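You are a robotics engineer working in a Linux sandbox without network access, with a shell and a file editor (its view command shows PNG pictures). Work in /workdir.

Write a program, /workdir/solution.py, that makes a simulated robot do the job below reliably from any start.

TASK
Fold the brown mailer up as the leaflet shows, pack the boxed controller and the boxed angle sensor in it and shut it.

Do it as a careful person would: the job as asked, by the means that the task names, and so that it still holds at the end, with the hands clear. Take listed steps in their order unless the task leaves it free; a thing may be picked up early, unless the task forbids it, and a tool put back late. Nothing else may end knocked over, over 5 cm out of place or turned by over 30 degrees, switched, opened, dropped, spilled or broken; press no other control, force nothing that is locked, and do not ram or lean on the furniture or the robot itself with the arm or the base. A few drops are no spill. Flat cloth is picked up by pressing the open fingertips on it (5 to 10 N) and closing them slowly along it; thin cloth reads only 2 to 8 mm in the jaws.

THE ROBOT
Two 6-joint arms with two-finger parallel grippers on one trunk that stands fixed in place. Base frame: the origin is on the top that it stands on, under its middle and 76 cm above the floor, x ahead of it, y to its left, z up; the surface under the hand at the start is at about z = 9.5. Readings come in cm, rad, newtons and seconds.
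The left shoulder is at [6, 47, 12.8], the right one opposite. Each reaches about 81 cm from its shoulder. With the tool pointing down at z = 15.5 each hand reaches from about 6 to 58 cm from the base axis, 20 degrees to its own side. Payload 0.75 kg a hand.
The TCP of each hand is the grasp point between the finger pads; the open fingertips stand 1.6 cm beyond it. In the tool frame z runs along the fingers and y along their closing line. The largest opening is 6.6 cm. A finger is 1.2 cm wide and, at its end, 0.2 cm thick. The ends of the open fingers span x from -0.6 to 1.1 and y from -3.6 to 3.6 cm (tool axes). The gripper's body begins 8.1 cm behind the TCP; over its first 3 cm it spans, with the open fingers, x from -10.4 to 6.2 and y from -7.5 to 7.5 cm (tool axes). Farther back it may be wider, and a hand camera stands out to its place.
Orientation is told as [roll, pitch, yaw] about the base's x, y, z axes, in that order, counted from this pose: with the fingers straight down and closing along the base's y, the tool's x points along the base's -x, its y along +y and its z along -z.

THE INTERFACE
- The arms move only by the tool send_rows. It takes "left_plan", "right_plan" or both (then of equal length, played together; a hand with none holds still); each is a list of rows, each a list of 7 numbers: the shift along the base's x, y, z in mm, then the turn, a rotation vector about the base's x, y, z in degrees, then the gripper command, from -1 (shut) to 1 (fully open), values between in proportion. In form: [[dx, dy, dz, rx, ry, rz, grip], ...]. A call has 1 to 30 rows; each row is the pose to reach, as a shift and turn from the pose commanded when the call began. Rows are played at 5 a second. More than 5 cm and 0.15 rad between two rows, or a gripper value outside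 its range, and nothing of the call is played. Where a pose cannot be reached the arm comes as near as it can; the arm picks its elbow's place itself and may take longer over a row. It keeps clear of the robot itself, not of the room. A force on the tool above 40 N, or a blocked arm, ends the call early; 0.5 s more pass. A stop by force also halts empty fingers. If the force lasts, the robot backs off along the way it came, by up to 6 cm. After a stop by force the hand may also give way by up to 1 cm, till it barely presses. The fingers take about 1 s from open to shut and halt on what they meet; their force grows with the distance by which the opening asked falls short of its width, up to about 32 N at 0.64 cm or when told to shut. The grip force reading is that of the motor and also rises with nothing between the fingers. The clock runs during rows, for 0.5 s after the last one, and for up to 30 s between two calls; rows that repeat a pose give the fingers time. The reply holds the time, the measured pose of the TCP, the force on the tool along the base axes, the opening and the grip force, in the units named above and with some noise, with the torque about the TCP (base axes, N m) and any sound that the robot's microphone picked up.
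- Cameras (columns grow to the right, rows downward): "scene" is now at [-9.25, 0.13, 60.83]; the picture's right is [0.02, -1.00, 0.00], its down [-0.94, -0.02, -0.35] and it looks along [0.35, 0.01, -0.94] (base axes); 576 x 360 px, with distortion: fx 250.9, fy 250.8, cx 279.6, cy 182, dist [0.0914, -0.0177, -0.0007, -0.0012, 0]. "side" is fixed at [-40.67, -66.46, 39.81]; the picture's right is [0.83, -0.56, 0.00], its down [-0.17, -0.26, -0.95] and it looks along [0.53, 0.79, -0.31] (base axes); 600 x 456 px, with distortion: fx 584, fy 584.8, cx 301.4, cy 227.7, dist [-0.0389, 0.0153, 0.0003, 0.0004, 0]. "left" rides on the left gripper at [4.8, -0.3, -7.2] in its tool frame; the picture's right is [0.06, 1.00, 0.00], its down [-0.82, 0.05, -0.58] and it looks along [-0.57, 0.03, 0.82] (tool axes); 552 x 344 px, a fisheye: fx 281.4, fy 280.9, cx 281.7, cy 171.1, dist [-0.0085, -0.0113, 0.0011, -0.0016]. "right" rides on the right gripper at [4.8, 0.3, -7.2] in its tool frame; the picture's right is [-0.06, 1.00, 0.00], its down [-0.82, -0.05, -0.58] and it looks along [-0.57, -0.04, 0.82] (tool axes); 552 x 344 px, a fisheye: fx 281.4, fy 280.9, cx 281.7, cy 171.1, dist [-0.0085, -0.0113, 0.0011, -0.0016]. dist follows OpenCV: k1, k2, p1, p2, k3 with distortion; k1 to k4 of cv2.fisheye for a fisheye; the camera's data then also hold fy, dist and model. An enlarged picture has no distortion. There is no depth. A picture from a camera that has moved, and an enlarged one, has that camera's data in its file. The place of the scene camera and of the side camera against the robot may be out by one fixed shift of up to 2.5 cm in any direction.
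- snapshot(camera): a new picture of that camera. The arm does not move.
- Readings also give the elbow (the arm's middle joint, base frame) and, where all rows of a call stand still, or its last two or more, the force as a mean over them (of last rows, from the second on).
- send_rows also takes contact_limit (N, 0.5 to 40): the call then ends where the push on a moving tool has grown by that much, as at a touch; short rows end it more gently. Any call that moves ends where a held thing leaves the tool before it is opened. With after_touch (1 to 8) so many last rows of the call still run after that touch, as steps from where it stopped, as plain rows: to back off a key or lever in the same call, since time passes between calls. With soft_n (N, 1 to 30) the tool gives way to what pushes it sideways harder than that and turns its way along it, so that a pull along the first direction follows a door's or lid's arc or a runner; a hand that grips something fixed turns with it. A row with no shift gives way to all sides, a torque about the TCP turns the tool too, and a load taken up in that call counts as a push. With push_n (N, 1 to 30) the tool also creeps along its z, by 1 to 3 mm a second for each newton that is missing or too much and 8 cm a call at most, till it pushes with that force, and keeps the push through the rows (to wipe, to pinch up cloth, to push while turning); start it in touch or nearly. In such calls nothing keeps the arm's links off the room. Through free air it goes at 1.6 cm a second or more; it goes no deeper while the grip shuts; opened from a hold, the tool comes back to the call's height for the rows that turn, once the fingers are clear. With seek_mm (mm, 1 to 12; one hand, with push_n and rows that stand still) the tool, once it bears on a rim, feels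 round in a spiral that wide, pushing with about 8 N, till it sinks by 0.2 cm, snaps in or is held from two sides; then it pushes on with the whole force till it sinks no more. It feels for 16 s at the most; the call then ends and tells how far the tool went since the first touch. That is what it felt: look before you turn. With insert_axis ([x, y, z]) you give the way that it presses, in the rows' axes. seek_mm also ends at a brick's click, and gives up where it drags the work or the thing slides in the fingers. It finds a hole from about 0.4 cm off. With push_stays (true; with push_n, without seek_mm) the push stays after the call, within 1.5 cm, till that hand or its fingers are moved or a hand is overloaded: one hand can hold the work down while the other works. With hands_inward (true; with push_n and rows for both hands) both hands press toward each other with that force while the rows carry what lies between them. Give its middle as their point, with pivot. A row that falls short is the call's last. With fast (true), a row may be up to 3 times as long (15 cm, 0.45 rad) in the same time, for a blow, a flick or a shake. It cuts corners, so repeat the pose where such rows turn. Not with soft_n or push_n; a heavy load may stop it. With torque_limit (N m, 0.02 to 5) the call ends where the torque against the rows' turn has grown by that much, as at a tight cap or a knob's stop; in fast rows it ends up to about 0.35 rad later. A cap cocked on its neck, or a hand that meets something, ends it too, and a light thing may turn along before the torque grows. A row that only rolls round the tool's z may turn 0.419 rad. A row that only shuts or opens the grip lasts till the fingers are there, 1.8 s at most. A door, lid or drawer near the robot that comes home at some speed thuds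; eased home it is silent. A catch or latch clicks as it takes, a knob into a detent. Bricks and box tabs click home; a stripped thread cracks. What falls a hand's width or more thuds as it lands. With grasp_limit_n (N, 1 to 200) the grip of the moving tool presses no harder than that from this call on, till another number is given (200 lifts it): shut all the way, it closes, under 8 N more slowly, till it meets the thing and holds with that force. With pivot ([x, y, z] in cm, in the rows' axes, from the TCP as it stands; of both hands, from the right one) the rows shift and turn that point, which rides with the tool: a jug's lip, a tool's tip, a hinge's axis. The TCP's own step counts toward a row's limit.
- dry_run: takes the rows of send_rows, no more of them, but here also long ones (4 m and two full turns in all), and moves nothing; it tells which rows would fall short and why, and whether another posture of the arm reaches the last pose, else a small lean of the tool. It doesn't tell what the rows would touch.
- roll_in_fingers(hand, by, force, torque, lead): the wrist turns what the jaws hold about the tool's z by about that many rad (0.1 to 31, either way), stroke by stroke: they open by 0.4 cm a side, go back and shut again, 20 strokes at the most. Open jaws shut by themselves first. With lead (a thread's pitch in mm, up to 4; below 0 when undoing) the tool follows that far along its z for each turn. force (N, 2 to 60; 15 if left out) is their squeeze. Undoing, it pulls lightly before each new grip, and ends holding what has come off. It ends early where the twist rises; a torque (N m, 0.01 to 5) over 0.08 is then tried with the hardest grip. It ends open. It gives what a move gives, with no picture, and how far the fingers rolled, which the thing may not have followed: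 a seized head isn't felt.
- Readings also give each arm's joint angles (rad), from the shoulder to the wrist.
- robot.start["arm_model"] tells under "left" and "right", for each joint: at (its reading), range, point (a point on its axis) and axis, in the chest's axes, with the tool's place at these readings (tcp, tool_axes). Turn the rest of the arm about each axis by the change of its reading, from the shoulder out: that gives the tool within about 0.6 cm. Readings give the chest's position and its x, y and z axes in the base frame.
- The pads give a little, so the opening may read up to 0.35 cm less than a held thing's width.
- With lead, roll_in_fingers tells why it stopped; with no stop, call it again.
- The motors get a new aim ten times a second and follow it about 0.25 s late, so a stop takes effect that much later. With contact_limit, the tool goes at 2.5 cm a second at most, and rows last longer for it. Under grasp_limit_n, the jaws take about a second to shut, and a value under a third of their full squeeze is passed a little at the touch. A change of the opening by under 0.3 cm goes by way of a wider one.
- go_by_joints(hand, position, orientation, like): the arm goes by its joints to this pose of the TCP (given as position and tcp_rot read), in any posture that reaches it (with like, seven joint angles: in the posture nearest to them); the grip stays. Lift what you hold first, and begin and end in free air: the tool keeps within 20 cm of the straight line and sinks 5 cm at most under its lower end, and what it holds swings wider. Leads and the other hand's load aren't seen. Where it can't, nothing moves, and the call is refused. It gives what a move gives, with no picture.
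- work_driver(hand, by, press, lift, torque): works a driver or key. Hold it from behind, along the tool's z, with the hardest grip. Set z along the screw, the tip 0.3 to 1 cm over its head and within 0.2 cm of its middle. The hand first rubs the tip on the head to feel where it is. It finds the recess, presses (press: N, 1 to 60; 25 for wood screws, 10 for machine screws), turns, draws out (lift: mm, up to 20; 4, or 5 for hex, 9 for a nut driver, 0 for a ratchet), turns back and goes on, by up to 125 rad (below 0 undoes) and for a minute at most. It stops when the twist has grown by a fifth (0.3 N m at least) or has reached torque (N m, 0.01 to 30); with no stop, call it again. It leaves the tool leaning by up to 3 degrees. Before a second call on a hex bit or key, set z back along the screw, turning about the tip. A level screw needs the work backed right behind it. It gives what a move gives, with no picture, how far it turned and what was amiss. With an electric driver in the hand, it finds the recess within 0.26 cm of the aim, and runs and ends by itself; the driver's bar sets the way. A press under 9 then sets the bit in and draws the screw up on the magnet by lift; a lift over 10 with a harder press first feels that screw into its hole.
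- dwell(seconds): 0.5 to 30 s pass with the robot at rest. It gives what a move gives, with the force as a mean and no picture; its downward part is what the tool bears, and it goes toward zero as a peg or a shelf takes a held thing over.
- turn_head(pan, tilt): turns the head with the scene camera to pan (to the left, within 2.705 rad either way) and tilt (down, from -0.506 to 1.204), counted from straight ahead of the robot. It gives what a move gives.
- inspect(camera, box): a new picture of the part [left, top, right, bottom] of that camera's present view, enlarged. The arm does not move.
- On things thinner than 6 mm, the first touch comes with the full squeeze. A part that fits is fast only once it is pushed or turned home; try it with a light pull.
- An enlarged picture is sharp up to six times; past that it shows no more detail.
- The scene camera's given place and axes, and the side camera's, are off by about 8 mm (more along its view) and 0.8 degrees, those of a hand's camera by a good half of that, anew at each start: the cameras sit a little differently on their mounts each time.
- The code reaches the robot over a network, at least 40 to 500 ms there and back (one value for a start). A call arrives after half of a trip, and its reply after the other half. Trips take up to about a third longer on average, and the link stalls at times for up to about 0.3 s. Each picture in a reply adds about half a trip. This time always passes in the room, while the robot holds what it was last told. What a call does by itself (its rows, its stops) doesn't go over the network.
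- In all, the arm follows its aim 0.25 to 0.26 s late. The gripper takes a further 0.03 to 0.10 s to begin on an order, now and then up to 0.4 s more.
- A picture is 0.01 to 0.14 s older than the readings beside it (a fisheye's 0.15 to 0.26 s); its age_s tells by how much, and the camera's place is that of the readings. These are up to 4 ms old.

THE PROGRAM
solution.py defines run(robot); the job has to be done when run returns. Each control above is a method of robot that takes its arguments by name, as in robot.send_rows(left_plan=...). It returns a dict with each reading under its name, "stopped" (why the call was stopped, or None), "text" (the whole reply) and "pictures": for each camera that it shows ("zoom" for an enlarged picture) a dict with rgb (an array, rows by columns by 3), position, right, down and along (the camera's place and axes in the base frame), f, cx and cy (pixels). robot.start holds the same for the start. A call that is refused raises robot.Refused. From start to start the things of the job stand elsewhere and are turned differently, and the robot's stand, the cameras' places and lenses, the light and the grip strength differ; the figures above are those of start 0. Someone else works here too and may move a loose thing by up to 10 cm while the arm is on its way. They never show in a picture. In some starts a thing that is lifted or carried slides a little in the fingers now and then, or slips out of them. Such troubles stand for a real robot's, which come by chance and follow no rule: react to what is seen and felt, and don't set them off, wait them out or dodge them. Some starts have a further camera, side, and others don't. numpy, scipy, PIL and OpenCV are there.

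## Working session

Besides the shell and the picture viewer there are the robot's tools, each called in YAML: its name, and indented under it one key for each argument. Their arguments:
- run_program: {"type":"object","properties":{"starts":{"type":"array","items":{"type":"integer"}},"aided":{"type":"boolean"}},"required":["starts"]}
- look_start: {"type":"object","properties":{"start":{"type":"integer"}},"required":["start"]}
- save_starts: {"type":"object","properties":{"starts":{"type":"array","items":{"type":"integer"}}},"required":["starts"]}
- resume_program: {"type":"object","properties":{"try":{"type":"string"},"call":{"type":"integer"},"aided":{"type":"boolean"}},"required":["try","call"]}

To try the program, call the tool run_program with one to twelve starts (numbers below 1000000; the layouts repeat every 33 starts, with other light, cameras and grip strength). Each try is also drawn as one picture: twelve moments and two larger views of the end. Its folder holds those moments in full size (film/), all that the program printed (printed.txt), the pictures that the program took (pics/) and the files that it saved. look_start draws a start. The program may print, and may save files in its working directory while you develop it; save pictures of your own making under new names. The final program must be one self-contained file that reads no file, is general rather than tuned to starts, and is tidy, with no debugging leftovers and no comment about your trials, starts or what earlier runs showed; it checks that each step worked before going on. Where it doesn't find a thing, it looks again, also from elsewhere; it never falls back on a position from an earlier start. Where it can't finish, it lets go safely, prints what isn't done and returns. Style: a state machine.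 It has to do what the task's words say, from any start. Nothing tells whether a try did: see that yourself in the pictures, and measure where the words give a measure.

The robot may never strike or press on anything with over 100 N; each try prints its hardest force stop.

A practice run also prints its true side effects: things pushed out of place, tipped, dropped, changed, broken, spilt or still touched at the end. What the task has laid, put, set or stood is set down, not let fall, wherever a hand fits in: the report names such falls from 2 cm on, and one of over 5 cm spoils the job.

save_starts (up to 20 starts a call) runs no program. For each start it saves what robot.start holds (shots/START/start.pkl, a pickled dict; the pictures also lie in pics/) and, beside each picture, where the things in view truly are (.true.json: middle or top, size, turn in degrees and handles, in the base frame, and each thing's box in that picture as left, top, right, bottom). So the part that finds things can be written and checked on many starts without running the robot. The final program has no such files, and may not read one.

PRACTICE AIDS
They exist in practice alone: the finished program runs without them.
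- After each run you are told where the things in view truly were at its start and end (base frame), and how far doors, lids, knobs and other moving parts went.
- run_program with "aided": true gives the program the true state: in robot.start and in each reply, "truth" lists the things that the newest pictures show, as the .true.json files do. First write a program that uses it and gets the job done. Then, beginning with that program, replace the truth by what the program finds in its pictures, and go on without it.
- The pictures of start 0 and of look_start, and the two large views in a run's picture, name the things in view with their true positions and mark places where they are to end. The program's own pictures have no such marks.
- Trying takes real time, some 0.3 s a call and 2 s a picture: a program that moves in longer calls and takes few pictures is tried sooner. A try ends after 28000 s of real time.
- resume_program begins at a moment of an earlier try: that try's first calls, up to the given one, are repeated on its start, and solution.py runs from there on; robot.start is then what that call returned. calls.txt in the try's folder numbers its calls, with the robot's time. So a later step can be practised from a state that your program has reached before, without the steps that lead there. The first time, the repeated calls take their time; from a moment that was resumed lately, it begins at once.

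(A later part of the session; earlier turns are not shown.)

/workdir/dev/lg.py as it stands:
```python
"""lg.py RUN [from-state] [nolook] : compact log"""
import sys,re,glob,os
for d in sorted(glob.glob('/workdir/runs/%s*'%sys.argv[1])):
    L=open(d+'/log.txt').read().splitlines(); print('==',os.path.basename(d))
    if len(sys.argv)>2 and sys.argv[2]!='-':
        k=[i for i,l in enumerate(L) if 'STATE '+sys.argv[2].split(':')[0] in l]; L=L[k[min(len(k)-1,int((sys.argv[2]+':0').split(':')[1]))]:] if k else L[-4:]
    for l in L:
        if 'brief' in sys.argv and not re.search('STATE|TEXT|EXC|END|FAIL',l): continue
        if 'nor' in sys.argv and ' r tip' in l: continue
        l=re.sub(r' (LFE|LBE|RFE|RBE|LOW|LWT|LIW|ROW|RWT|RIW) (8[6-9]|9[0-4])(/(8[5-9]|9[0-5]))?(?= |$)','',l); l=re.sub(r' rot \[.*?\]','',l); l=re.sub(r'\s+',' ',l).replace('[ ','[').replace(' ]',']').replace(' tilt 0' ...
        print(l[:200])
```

```bash
cd /workdir; python3 dev/lg.py 046_start6 fold_back nor
```

```text
== 046_start6
123 #58 STATE fold_back
132 #63 look 358 0.90 at [10.56 22.09 0.1] yaw 89.7 err [0.06 0.29 -0.] -0.3 FW 65/65
148 #69 look 240 0.95 at [10.78 22.32 0.1] yaw 88.8 err [-0.02 0.32 0.] -0.2 FW 65/65 BW 138/136 L 8/9
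154 #71 crease l tip [10.52 19.08 3.3] err [-0.42 -0.23 1.42] F [-0.5 3. 8.2] w 0.08
154 #72 crease l tip [10.58 19.03 3.19] err [-0.45 -0.28 1.58] F [-1.8 4.5 10.7] w 0.03
155 #73 crease l tip [10.69 19. 3.06] err [-0.4 -0.31 1.72] F [-2.1 6.6 12.1] w 0.07
156 #74 crease l tip [10.75 18.97 2.93] err [-0.41 -0.33 1.87] F [-1.8 7. 15.8] w 0.07
157 #75 crease l tip [10.85 18.92 2.78] err [-0.34 -0.39 2.] F [-2.4 6.3 16.6] w 0.13
158 #76 crease l tip [10.96 18.87 2.5] err [-0.26 -0.44 1.99] F [-0.9 8.6 19.4] w 0.18
159 #77 crease l tip [11.11 18.88 2.16] err [-0.13 -0.42 1.94] F [-0.4 5.4 16.] w 0.16
172 #84 look 278 0.97 at [11.51 22.11 0.1] yaw 86.4 err [0.01 0.31 -0.] 0.4 FW 49 BW 93/93 LBE -32/-31 RBE -31/-31
172 #84 STATE turn_to_left_side
178 #87 look 279 0.97 at [11.5 22.11 0.1] yaw 86.4 err [0. 0.31 -0.] 0.4 FW 49/50 BW 93 LBE -32 RBE -31
183 #89 hold l tip [18.05 24.95 2.91] err [-0.63 0.28 0.38] F [0. 0.8 0.9] w 0.16
196 #93 STATE hold_for_side
203 #98 look 370 0.90 at [9.14 16.82 0.1] yaw -14.1 err [0.14 0.52 0.] -0.1 FW 64/65 BW 87/85 LBE -31 RBE -31/-31
211 #103 look 317 0.96 at [9.05 17.55 0.1] yaw -13.1 err [0.05 0.35 0.] -0.1 FW 82/83 BW 86/85 LBE -31 RBE -31/-30
211 #103 STATE fold_ears
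223 #107 ear l tip [3.46 15.92 1.76] err [0.29 0.5 0.24] F [1.2 3.1 1.2] w 0.0
226 #110 look 359 0.97 at [9.34 17.95 0.1] yaw -15.0 err [0.04 0.35 0.] -0.0 FW 81/80 BW 85/85 LFE 82/80 LBE -32/-31 RBE -31/-30
228 #111 TEXT ["left hand out of reach, approached as far as the arm can: row 6 (row 6: the arm would meet the robot's body; short by 0.4 cm and 0.0 rad)"]
235 #112 ear l tip [5.19 22.63 1.67] err [0.06 0.11 0.24] F [-3.9 -2.9 -1.9] w 0.0
237 #115 look 365 0.93 at [10.26 17.7 0.1] yaw -14.7 err [0.06 0.3 0.] -0.7 FW 81/80 BW 82/82 LFE 82/80 LBE 82/75 RBE -31/-30
237 #115 STATE raise_side
254 #122 up l tip [5.13 18.87 13.06] err [-0.23 0.1 -0.34] F [-3.4 -2.9 -0.5] w 6.62
257 #125 look 439 0.87 at [10.1 18.56 0.11] yaw -13.8 err [0.1 0.36 0.01] 0.2 FW 82/81 BW 78/78 LFE 82 LBE 82 LOW 43/42 RBE -29/-23
257 #125 STATE roll_side
259 #127 look 270 0.90 at [10.13 18.97 0.1] yaw -13.3 err [0.03 0.27 0.] -0.3 FW 90/86 BW 79/79 LFE 82 LBE 82 LOW 41/39 RBE -29/-23
277 #130 squeezed l tip [2.3 21.31 2.03] err [0.03 0.69 0.] F [1.1 -0.6 -3.3] w 0.77
277 #130 STATE lock_side
288 #133 pressed l tip [2.27 21.81 6.76] err [-0.03 0.5 0.66] F [2.6 4.4 32.5] w 0.0
289 #134 pressed l tip [2.24 21.8 6.75] err [-0.06 0.49 0.9] F [3.4 4. 35.5] w 0.0
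299 #141 look 89 0.42 at [10.65 18.63 0.1] yaw -6.8 err [0.35 -0.57 0.] 3.2 FW 90 BW 77 LFE 90/80 LBE 90/77 LOW 90/48 LWT 90/38 LIW 90/67 RBE -28
299 #143 look 96 0.45 at [10.76 18.62 0.1] yaw -6.7 err [0.46 -0.58 -0.] 3.3 FW 90 BW 77 LFE 90/80 LBE 90/77 LOW 90/48 LWT 90/38 LIW 90/67 RBE -28
299 #144 EXC <run_path>.Failed: the mailer is not to be made out in the pictures | 1250:run > 1178:lock_side > 779:look > 755:look
```

```bash
cd /workdir && wc -l src/*.py dev/*.py && cat src/a_geometry.py src/c_arms.py
```

```text
   140 src/a_geometry.py
   262 src/b_vision.py
   241 src/c_arms.py
   110 src/d_eyes.py
   435 src/e_job.py
     5 src/z_run.py
   115 dev/L.py
     8 dev/build.py
    21 dev/cam.py
    63 dev/devtail.py
    22 dev/e.py
    36 dev/fake.py
     8 dev/fr.py
    15 dev/geo.py
    24 dev/kin.py
    11 dev/lg.py
    93 dev/lib0.py
   101 dev/lib1.py
   129 dev/lib2.py
    22 dev/lk.py
    13 dev/mont.py
    22 dev/ortho.py
   260 dev/sim.py
    16 dev/top.py
     6 dev/tr.py
    20 dev/v.py
  2198 total
"""Folds a roll-end mailer, packs two boxed parts in it and shuts it.

Lengths are in cm and angles in degrees, except joint angles (rad). The mailer's own axes are u (across, to its
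right), v (from the front wall to the lid) and w (up from its floor).
"""
import copy
import re

import cv2
import numpy as np
from scipy.optimize import least_squares
from scipy.spatial.transform import Rotation

# ---------------------------------------------------------------- vectors and turns


def vec(*values):
    return np.array(values, float)


def unit(v):
    return v / np.maximum(np.linalg.norm(v, axis=-1, keepdims=True), 1e-9)


def sin(degrees):
    return np.sin(np.radians(degrees))


def cos(degrees):
    return np.cos(np.radians(degrees))


def wrap(degrees):
    return (degrees + 180) % 360 - 180


def heading(v):
    return float(np.degrees(np.arctan2(v[1], v[0])))


def level(degrees):
    return vec(cos(degrees), sin(degrees), 0)


def turn(rotation_vector):
    return cv2.Rodrigues(np.radians(np.asarray(rotation_vector, float)))[0]


def turn_vector(matrix):
    return np.degrees(Rotation.from_matrix(matrix).as_rotvec())


X, Y, Z = np.eye(3)

# ---------------------------------------------------------------- the mailer

CARD = 0.2
HALF_DEPTH = 4.85
WALL = 6.25
EAR_HINGE = 7.92
SIDE_HINGE = 8.2
LID = 9.45
WING_HINGE = 7.24
SIDES = {'left': -1, 'right': 1}


def make_panels():
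    """name: (parent, a point on the hinge, the hinge's axis, the outline on the flat blank)."""
    def mirrored(half):
        return half + [(-u, v) for u, v in reversed(half)]

    panels = {
        'floor': (None, (0, 0), (1, 0), mirrored([(8.2, -4.85), (8.2, 4.85)])),
        'front wall': ('floor', (0, -4.85), (-1, 0), mirrored([(7.92, -11.1), (7.92, -4.85)])),
        'back wall': ('floor', (0, 4.85), (1, 0), mirrored([(7.92, 4.85), (7.92, 11.1)])),
        'lid': ('back wall', (0, 11.1), (1, 0), mirrored([(7.24, 11.1), (7.24, 20.55)])),
        'tuck flap': ('lid', (0, 20.55), (1, 0),
                      mirrored([(6.75, 20.55), (6.75, 24.3), (6.4, 25.3), (5.6, 25.95), (4.7, 26.15)])),
    }
    ear = [(7.92, 5.15), (12.0, 5.15), (12.35, 5.5), (12.35, 9.45), (9.9, 10.75), (7.92, 10.9)]
    wing = [(7.24, 11.3), (8.3, 11.45), (9.4, 11.9), (10.6, 12.8), (11.6, 13.9), (12.55, 15.3), (12.55, 18.1),
            (7.24, 19.9)]
    for side, s in SIDES.items():
        for part, parent, hinge, outline in (
                ('front ear', 'front wall', 7.92, [(u, -v) for u, v in ear]),
                ('back ear', 'back wall', 7.92, ear),
                ('outer wall', 'floor', 8.2, [(8.2, -4.85), (8.8, -5), (14.45, -5), (14.45, 5), (8.8, 5), (8.2, 4.85)]),
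                ('wall top', side + ' outer wall', 14.45, [(14.45, -4.63), (15.02, -4.63), (15.02, 4.63), (14.45, 4.63)]),
                ('inner wall', side + ' wall top', 15.02, [(15.02, -4.63), (21.05, -4.33), (21.05, 4.33), (15.02, 4.63)]),
                ('lid wing', 'lid', 7.24, wing)):
            panels[f'{side} {part}'] = (parent, (s * hinge, 0), (0, -s), [(s * u, v) for u, v in outline])
    return panels


PANELS = make_panels()
NAMES = list(PANELS)


class Mailer:
    """Where the middle of the mailer's floor is, how the floor is turned and how far each crease is folded."""

    def __init__(self, origin, yaw):
        self.origin = vec(origin[0], origin[1], CARD / 2)
        self.axes = turn(yaw * Z)
        self.fold = dict.fromkeys(NAMES[1:], 0.0)

    @property
    def yaw(self):
        return heading(self.axes[:, 0])

    def at(self, u, v, w=0.0):
        return self.origin + self.axes @ vec(u, v, w)

    def along(self, u, v, w=0.0):
        return self.axes @ vec(u, v, w)

    def frames(self):
        """For each panel, the turn and the shift that take points of the flat blank to where they now are."""
        frames = {'floor': (self.axes, self.origin)}
        for name, (parent, pivot, axis, _) in PANELS.items():
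            if parent:
                bend, pivot = turn(self.fold[name] * vec(*axis, 0)), vec(*pivot, 0)
                axes, origin = frames[parent]
                frames[name] = (axes @ bend, origin + axes @ (pivot - bend @ pivot))
        return frames

    def on(self, name, u, v, w=0.0):
        axes, origin = self.frames()[name]
        return origin + axes @ vec(u, v, w)

    def folded(self, fold):
        other = copy.deepcopy(self)
        other.fold.update(fold)
        return other

    def placed(self, x, y, yaw, lift=0.0):
        other = Mailer((x, y), yaw).folded(self.fold)
        other.origin[2] += lift
        return other

# ---------------------------------------------------------------- the arms

HANDS = ('left', 'right')
SHOULDER = {'left': vec(6, 47, 12.8), 'right': vec(6, -47, 12.8)}
JOINT_LOW = vec(-3.0, -1.78, 0.07, -3.0, -1.78, -3.0)
JOINT_HIGH = vec(3.0, 1.19, 3.05, 3.0, 2.15, 3.0)
TOOL_ON_WRIST = np.array([[0, 0, 1.0], [0, 1, 0], [-1, 0, 0]])
TOOL_DOWN = np.diag([-1.0, 1, -1])
FINGERTIP = vec(0.4, 0, 1.62)
OPEN = 6.6


class Failed(Exception):
    """A step did not work."""


class Pose:
    """The point between the fingertips, the tool's axes and the opening of the jaws (below 0: squeezing)."""

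    def __init__(self, tip, axes, opening):
        self.tip, self.axes, self.opening = tip, axes, opening

    @property
    def tcp(self):
        return self.tip - self.axes @ FINGERTIP

    def shifted(self, shift):
        return Pose(self.tip + shift, self.axes, self.opening)

    def opened(self, opening):
        return Pose(self.tip, self.axes, opening)

    def back(self, distance):
        return self.shifted(-distance * self.axes[:, 2])

    def at_height(self, z):
        return self.shifted((z - self.tip[2]) * Z)

    def turned(self, rotation, about):
        return Pose(about + rotation @ (self.tip - about), rotation @ self.axes, self.opening)

    def toward(self, other, t):
        return Pose(self.tip + t * (other.tip - self.tip), turn(t * turn_vector(other.axes @ self.axes.T)) @ self.axes,
                    self.opening + t * (other.opening - self.opening))


def tool_axes(fingers, bulk):
    """The fingers point one way, and the bulky side of the hand, toward which its camera looks, about another."""
    fingers = unit(fingers)
    back = unit((bulk @ fingers) * fingers - bulk)
    return np.stack([back, np.cross(fingers, back), fingers], 1)


def slant(toward, tilt):
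    """The direction that points down, tilted toward a heading."""
    return sin(tilt) * level(toward) - cos(tilt) * Z


def about(axis, radians):
    return cv2.Rodrigues(axis * radians)[0]


def forward(hand, q):
    """The TCP and the tool's axes at these joint angles."""
    s = SIDES[hand]
    axes = about(Z, s * q[0]) @ about(Y, q[1])
    elbow = SHOULDER[hand] + axes @ vec(6, 0, 30)
    axes = axes @ about(Y, q[2] - np.pi / 2)
    wrist = elbow + 30 * axes[:, 0]
    axes = axes @ about(X, s * q[3]) @ about(Y, q[4]) @ about(X, s * q[5])
    return wrist + 20 * axes[:, 0], axes @ TOOL_ON_WRIST


def inverse(hand, tcp, axes, near=None):
    """Joint angles for a pose: the posture nearest to `near`, else the one with the wrist bent down."""
    s = SIDES[hand]
    span = tcp - 20 * axes[:, 2] - SHOULDER[hand]
    azimuth, distance, upper = np.arctan2(span[1], span[0]), np.linalg.norm(span), np.hypot(6, 30)
    if not 3 < distance < upper + 30:
        return None
    rise = np.arcsin(span[2] / distance) + np.arccos((upper ** 2 + distance ** 2 - 900) / (2 * upper * distance))
    shoulder = np.arctan2(30, 6) - rise
    elbow = np.pi - np.arccos((upper ** 2 + 900 - distance ** 2) / (60 * upper)) + np.arctan2(6, 30)
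    rest = (about(Z, azimuth) @ about(Y, shoulder + elbow - np.pi / 2)).T @ axes @ TOOL_ON_WRIST.T
    twist, bend, roll = np.arctan2(rest[1, 0], -rest[2, 0]), np.arccos(np.clip(rest[0, 0], -1, 1)), np.arctan2(*rest[0, 1:])
    q = vec(s * azimuth, shoulder, elbow, s * twist, bend, s * roll)
    flipped = (q * [1, 1, 1, 1, -1, 1] + np.pi * vec(1, 1, 1, 2, 1, 2)) % (2 * np.pi) - np.pi
    return flipped if near is not None and abs(flipped - near).sum() < abs(q - near).sum() else q


class Arm:
    """One arm: what it was told, where it truly is, and how to lead it so that sag and friction cancel."""

    def __init__(self, hand, reply):
        self.hand = hand
        self.zero = np.zeros(6)
        self.drift = np.zeros(6)
        self.read(reply)
        self.anchor(forward(hand, self.joints), OPEN)

    def read(self, reply):
        def get(name):
            return np.array(reply[f'{self.hand}_{name}'], float)

        rough = np.delete(get('joint angles'), 2)
        fine = inverse(self.hand, get('position'), Rotation.from_euler('xyz', get('tcp_rot')).as_matrix() @ TOOL_DOWN, rough)
        self.joints = rough if fine is None or abs(fine - rough).max() > 0.05 else fine
        self.width, self.force = float(get('grip_width')), get('ft_force')

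    def pose_at(self, joints, opening):
        tcp, axes = forward(self.hand, joints + self.zero)
        return Pose(tcp + axes @ FINGERTIP, axes, opening)

    @property
    def pose(self):
        return self.pose_at(self.joints, self.width)

    def calibrate(self, zero):
        self.zero = zero
        self.aim = self.pose_at(self.aim_joints, self.aim.opening)

    def joints_for(self, pose, near=None):
        """The joint readings at which the hand truly has this pose, or None where it is out of reach."""
        q = inverse(self.hand, pose.tcp, pose.axes, near)
        return None if q is None or (q - self.zero < JOINT_LOW).any() or (q - self.zero > JOINT_HIGH).any() else q - self.zero

    def slack(self, q):
        """How far each joint sags from its command, and how far friction lets it stay off that."""
        tcp, axes = forward(self.hand, q)
        radius = np.linalg.norm((tcp - 10 * axes[:, 2] - SHOULDER[self.hand])[:2])
        return vec(0, 0.5 * radius, 4.5, -1.5, 3, 0) / 1000, vec(3, 5 + 0.27 * radius, 8.5, 2.5, 4, 3) / 1000

    def anchor(self, command, opening):
        self.command, self.aim_joints = command, self.joints
        self.aim = self.pose_at(self.joints, opening)
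        told = inverse(self.hand, *command, self.joints)
        sag, friction = self.slack(self.joints)
        self.way = np.zeros(6) if told is None else np.clip((sag + told - self.joints) / friction, -1, 1)

    def lead(self, pose):
        """Takes a pose as the next aim and gives the TCP and axes to command for it."""
        q = self.joints_for(pose, self.aim_joints)
        if q is None or abs(q - self.aim_joints).max() > 1.2:
            raise Failed(f'the {self.hand} hand cannot reach {np.round(pose.tip, 1)}')
        self.way = np.clip(self.way + (q - self.aim_joints) / 0.002, -1, 1)
        self.aim, self.aim_joints = pose, q
        sag, friction = self.slack(q)
        self.command = forward(self.hand, q - sag - self.drift + friction * self.way)
        return self.command


class Hands:
    """Moves both arms along true poses."""

    def __init__(self, robot):
        self.robot = robot
        self.arms = {hand: Arm(hand, robot.start) for hand in HANDS}
        self.heard = ''
        self.holder = None

    def __getitem__(self, hand):
        return self.arms[hand]

    def take(self, reply):
        for arm in self.arms.values():
            arm.read(reply)
        self.heard += reply['text']

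    def reset(self, hand):
        """Makes the commanded pose known again; the hand must be in free air."""
        arm = self.arms[hand]
        tcp, axes = forward(hand, arm.joints)
        self.take(self.robot.go_by_joints(hand=hand, position=tcp.tolist(), like=np.insert(arm.joints, 2, 0).tolist(),
                                          orientation=Rotation.from_matrix(axes @ TOOL_DOWN).as_euler('xyz').tolist()))
        arm.anchor((tcp, axes), arm.aim.opening)

    def move(self, speed=2.5, hold=0, free=True, fast=False, **paths):
        """Leads each named hand through its pose or poses, at most `speed` cm a row; `free` if nothing is touched."""
        paths = {hand: path if isinstance(path, list) else [path] for hand, path in paths.items()}
        rows = {hand: [self.arms[hand].aim] for hand in paths}
        for i in range(max(map(len, paths.values()))):
            legs = {hand: (rows[hand][-1], path[min(i, len(path) - 1)]) for hand, path in paths.items()}
            count = max(max(np.linalg.norm(b.tip - a.tip) / speed, abs(b.opening - a.opening) / 1.5, 0.5,
                            np.linalg.norm(turn_vector(b.axes @ a.axes.T)) / (12 if fast else 5.5)) for a, b in legs.values())
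            count = int(np.ceil(count - 1e-6))
            for hand, (a, b) in legs.items():
                rows[hand] += [a.toward(b, (k + 1) / count) for k in range(count)]
        rows = {hand: poses[1:] + poses[-1:] * hold for hand, poses in rows.items()}
        for hand, poses in rows.items():
            trial = copy.deepcopy(self.arms[hand])
            for pose in poses:
                trial.lead(pose)
        first, count = 0, len(next(iter(rows.values())))
        aims = {hand: [arm.aim] * count for hand, arm in self.arms.items()}
        for _ in range(25):
            played = self.play({hand: poses[first:first + 30] for hand, poses in rows.items()}, free, fast)
            first += played
            if first >= count:
                return
            if played < 30:
                rows = {**aims, **rows}
        raise Failed('the move was stopped again and again')

    def play(self, rows, free, fast):
        """Sends one call's rows and tells how many were played; card slipping past idle fingers only interrupts them."""
        plans, before = {}, {hand: self.arms[hand].joints for hand in rows}
        for hand, poses in rows.items():
            arm = self.arms[hand]
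            origin, start_axes = arm.command
            plans[hand + '_plan'] = [
                [*(10 * (tcp - origin)).tolist(), *turn_vector(axes @ start_axes.T).tolist(),
                 float(np.clip(2 * pose.opening / OPEN - 1, -1, 1))] for pose in poses for tcp, axes in [arm.lead(pose)]]
        reply = self.robot.send_rows(**plans, fast=fast)
        self.take(reply)
        if not reply['stopped']:
            for hand in rows if free else ():
                arm = self.arms[hand]
                arm.drift += 0.35 * (arm.joints - arm.aim_joints) * (abs(arm.joints - before[hand]) > 0.004)
            return 30
        for hand, arm in self.arms.items():
            arm.anchor(forward(hand, arm.joints), arm.aim.opening)
        slipped = re.search(r'row (\d+) \((\w+) hand\): the held thing left', reply['stopped'])
        if not slipped or slipped[2] == self.holder:
            raise Failed(f'the move was stopped: {reply["stopped"]}')
        return int(slipped[1]) - 1

    def swing(self, hand, goal):
        """The poses along which a hand gets to a goal by turning each joint evenly."""
        arm = self.arms[hand]
        end = arm.joints_for(goal)
        if end is None:
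            raise Failed(f'the {hand} hand cannot reach {np.round(goal.tip, 1)}')
        fine = [arm.pose_at(arm.aim_joints + t * (end - arm.aim_joints), goal.opening) for t in np.linspace(0, 1, 41)]
        effort = np.cumsum([0] + [max(np.linalg.norm(b.tip - a.tip) / 4.6, np.linalg.norm(turn_vector(b.axes @ a.axes.T)) / 11)
                                  for a, b in zip(fine, fine[1:])])
        shares = np.interp(np.linspace(0, effort[-1], int(effort[-1]) + 2)[1:], effort, np.linspace(0, 1, 41))
        return [arm.pose_at(arm.aim_joints + t * (end - arm.aim_joints), goal.opening) for t in shares[:-1]] + [goal]

    def travel(self, **goals):
        self.move(speed=5, hold=1, fast=True, **{hand: self.swing(hand, goal) for hand, goal in goals.items()})
```

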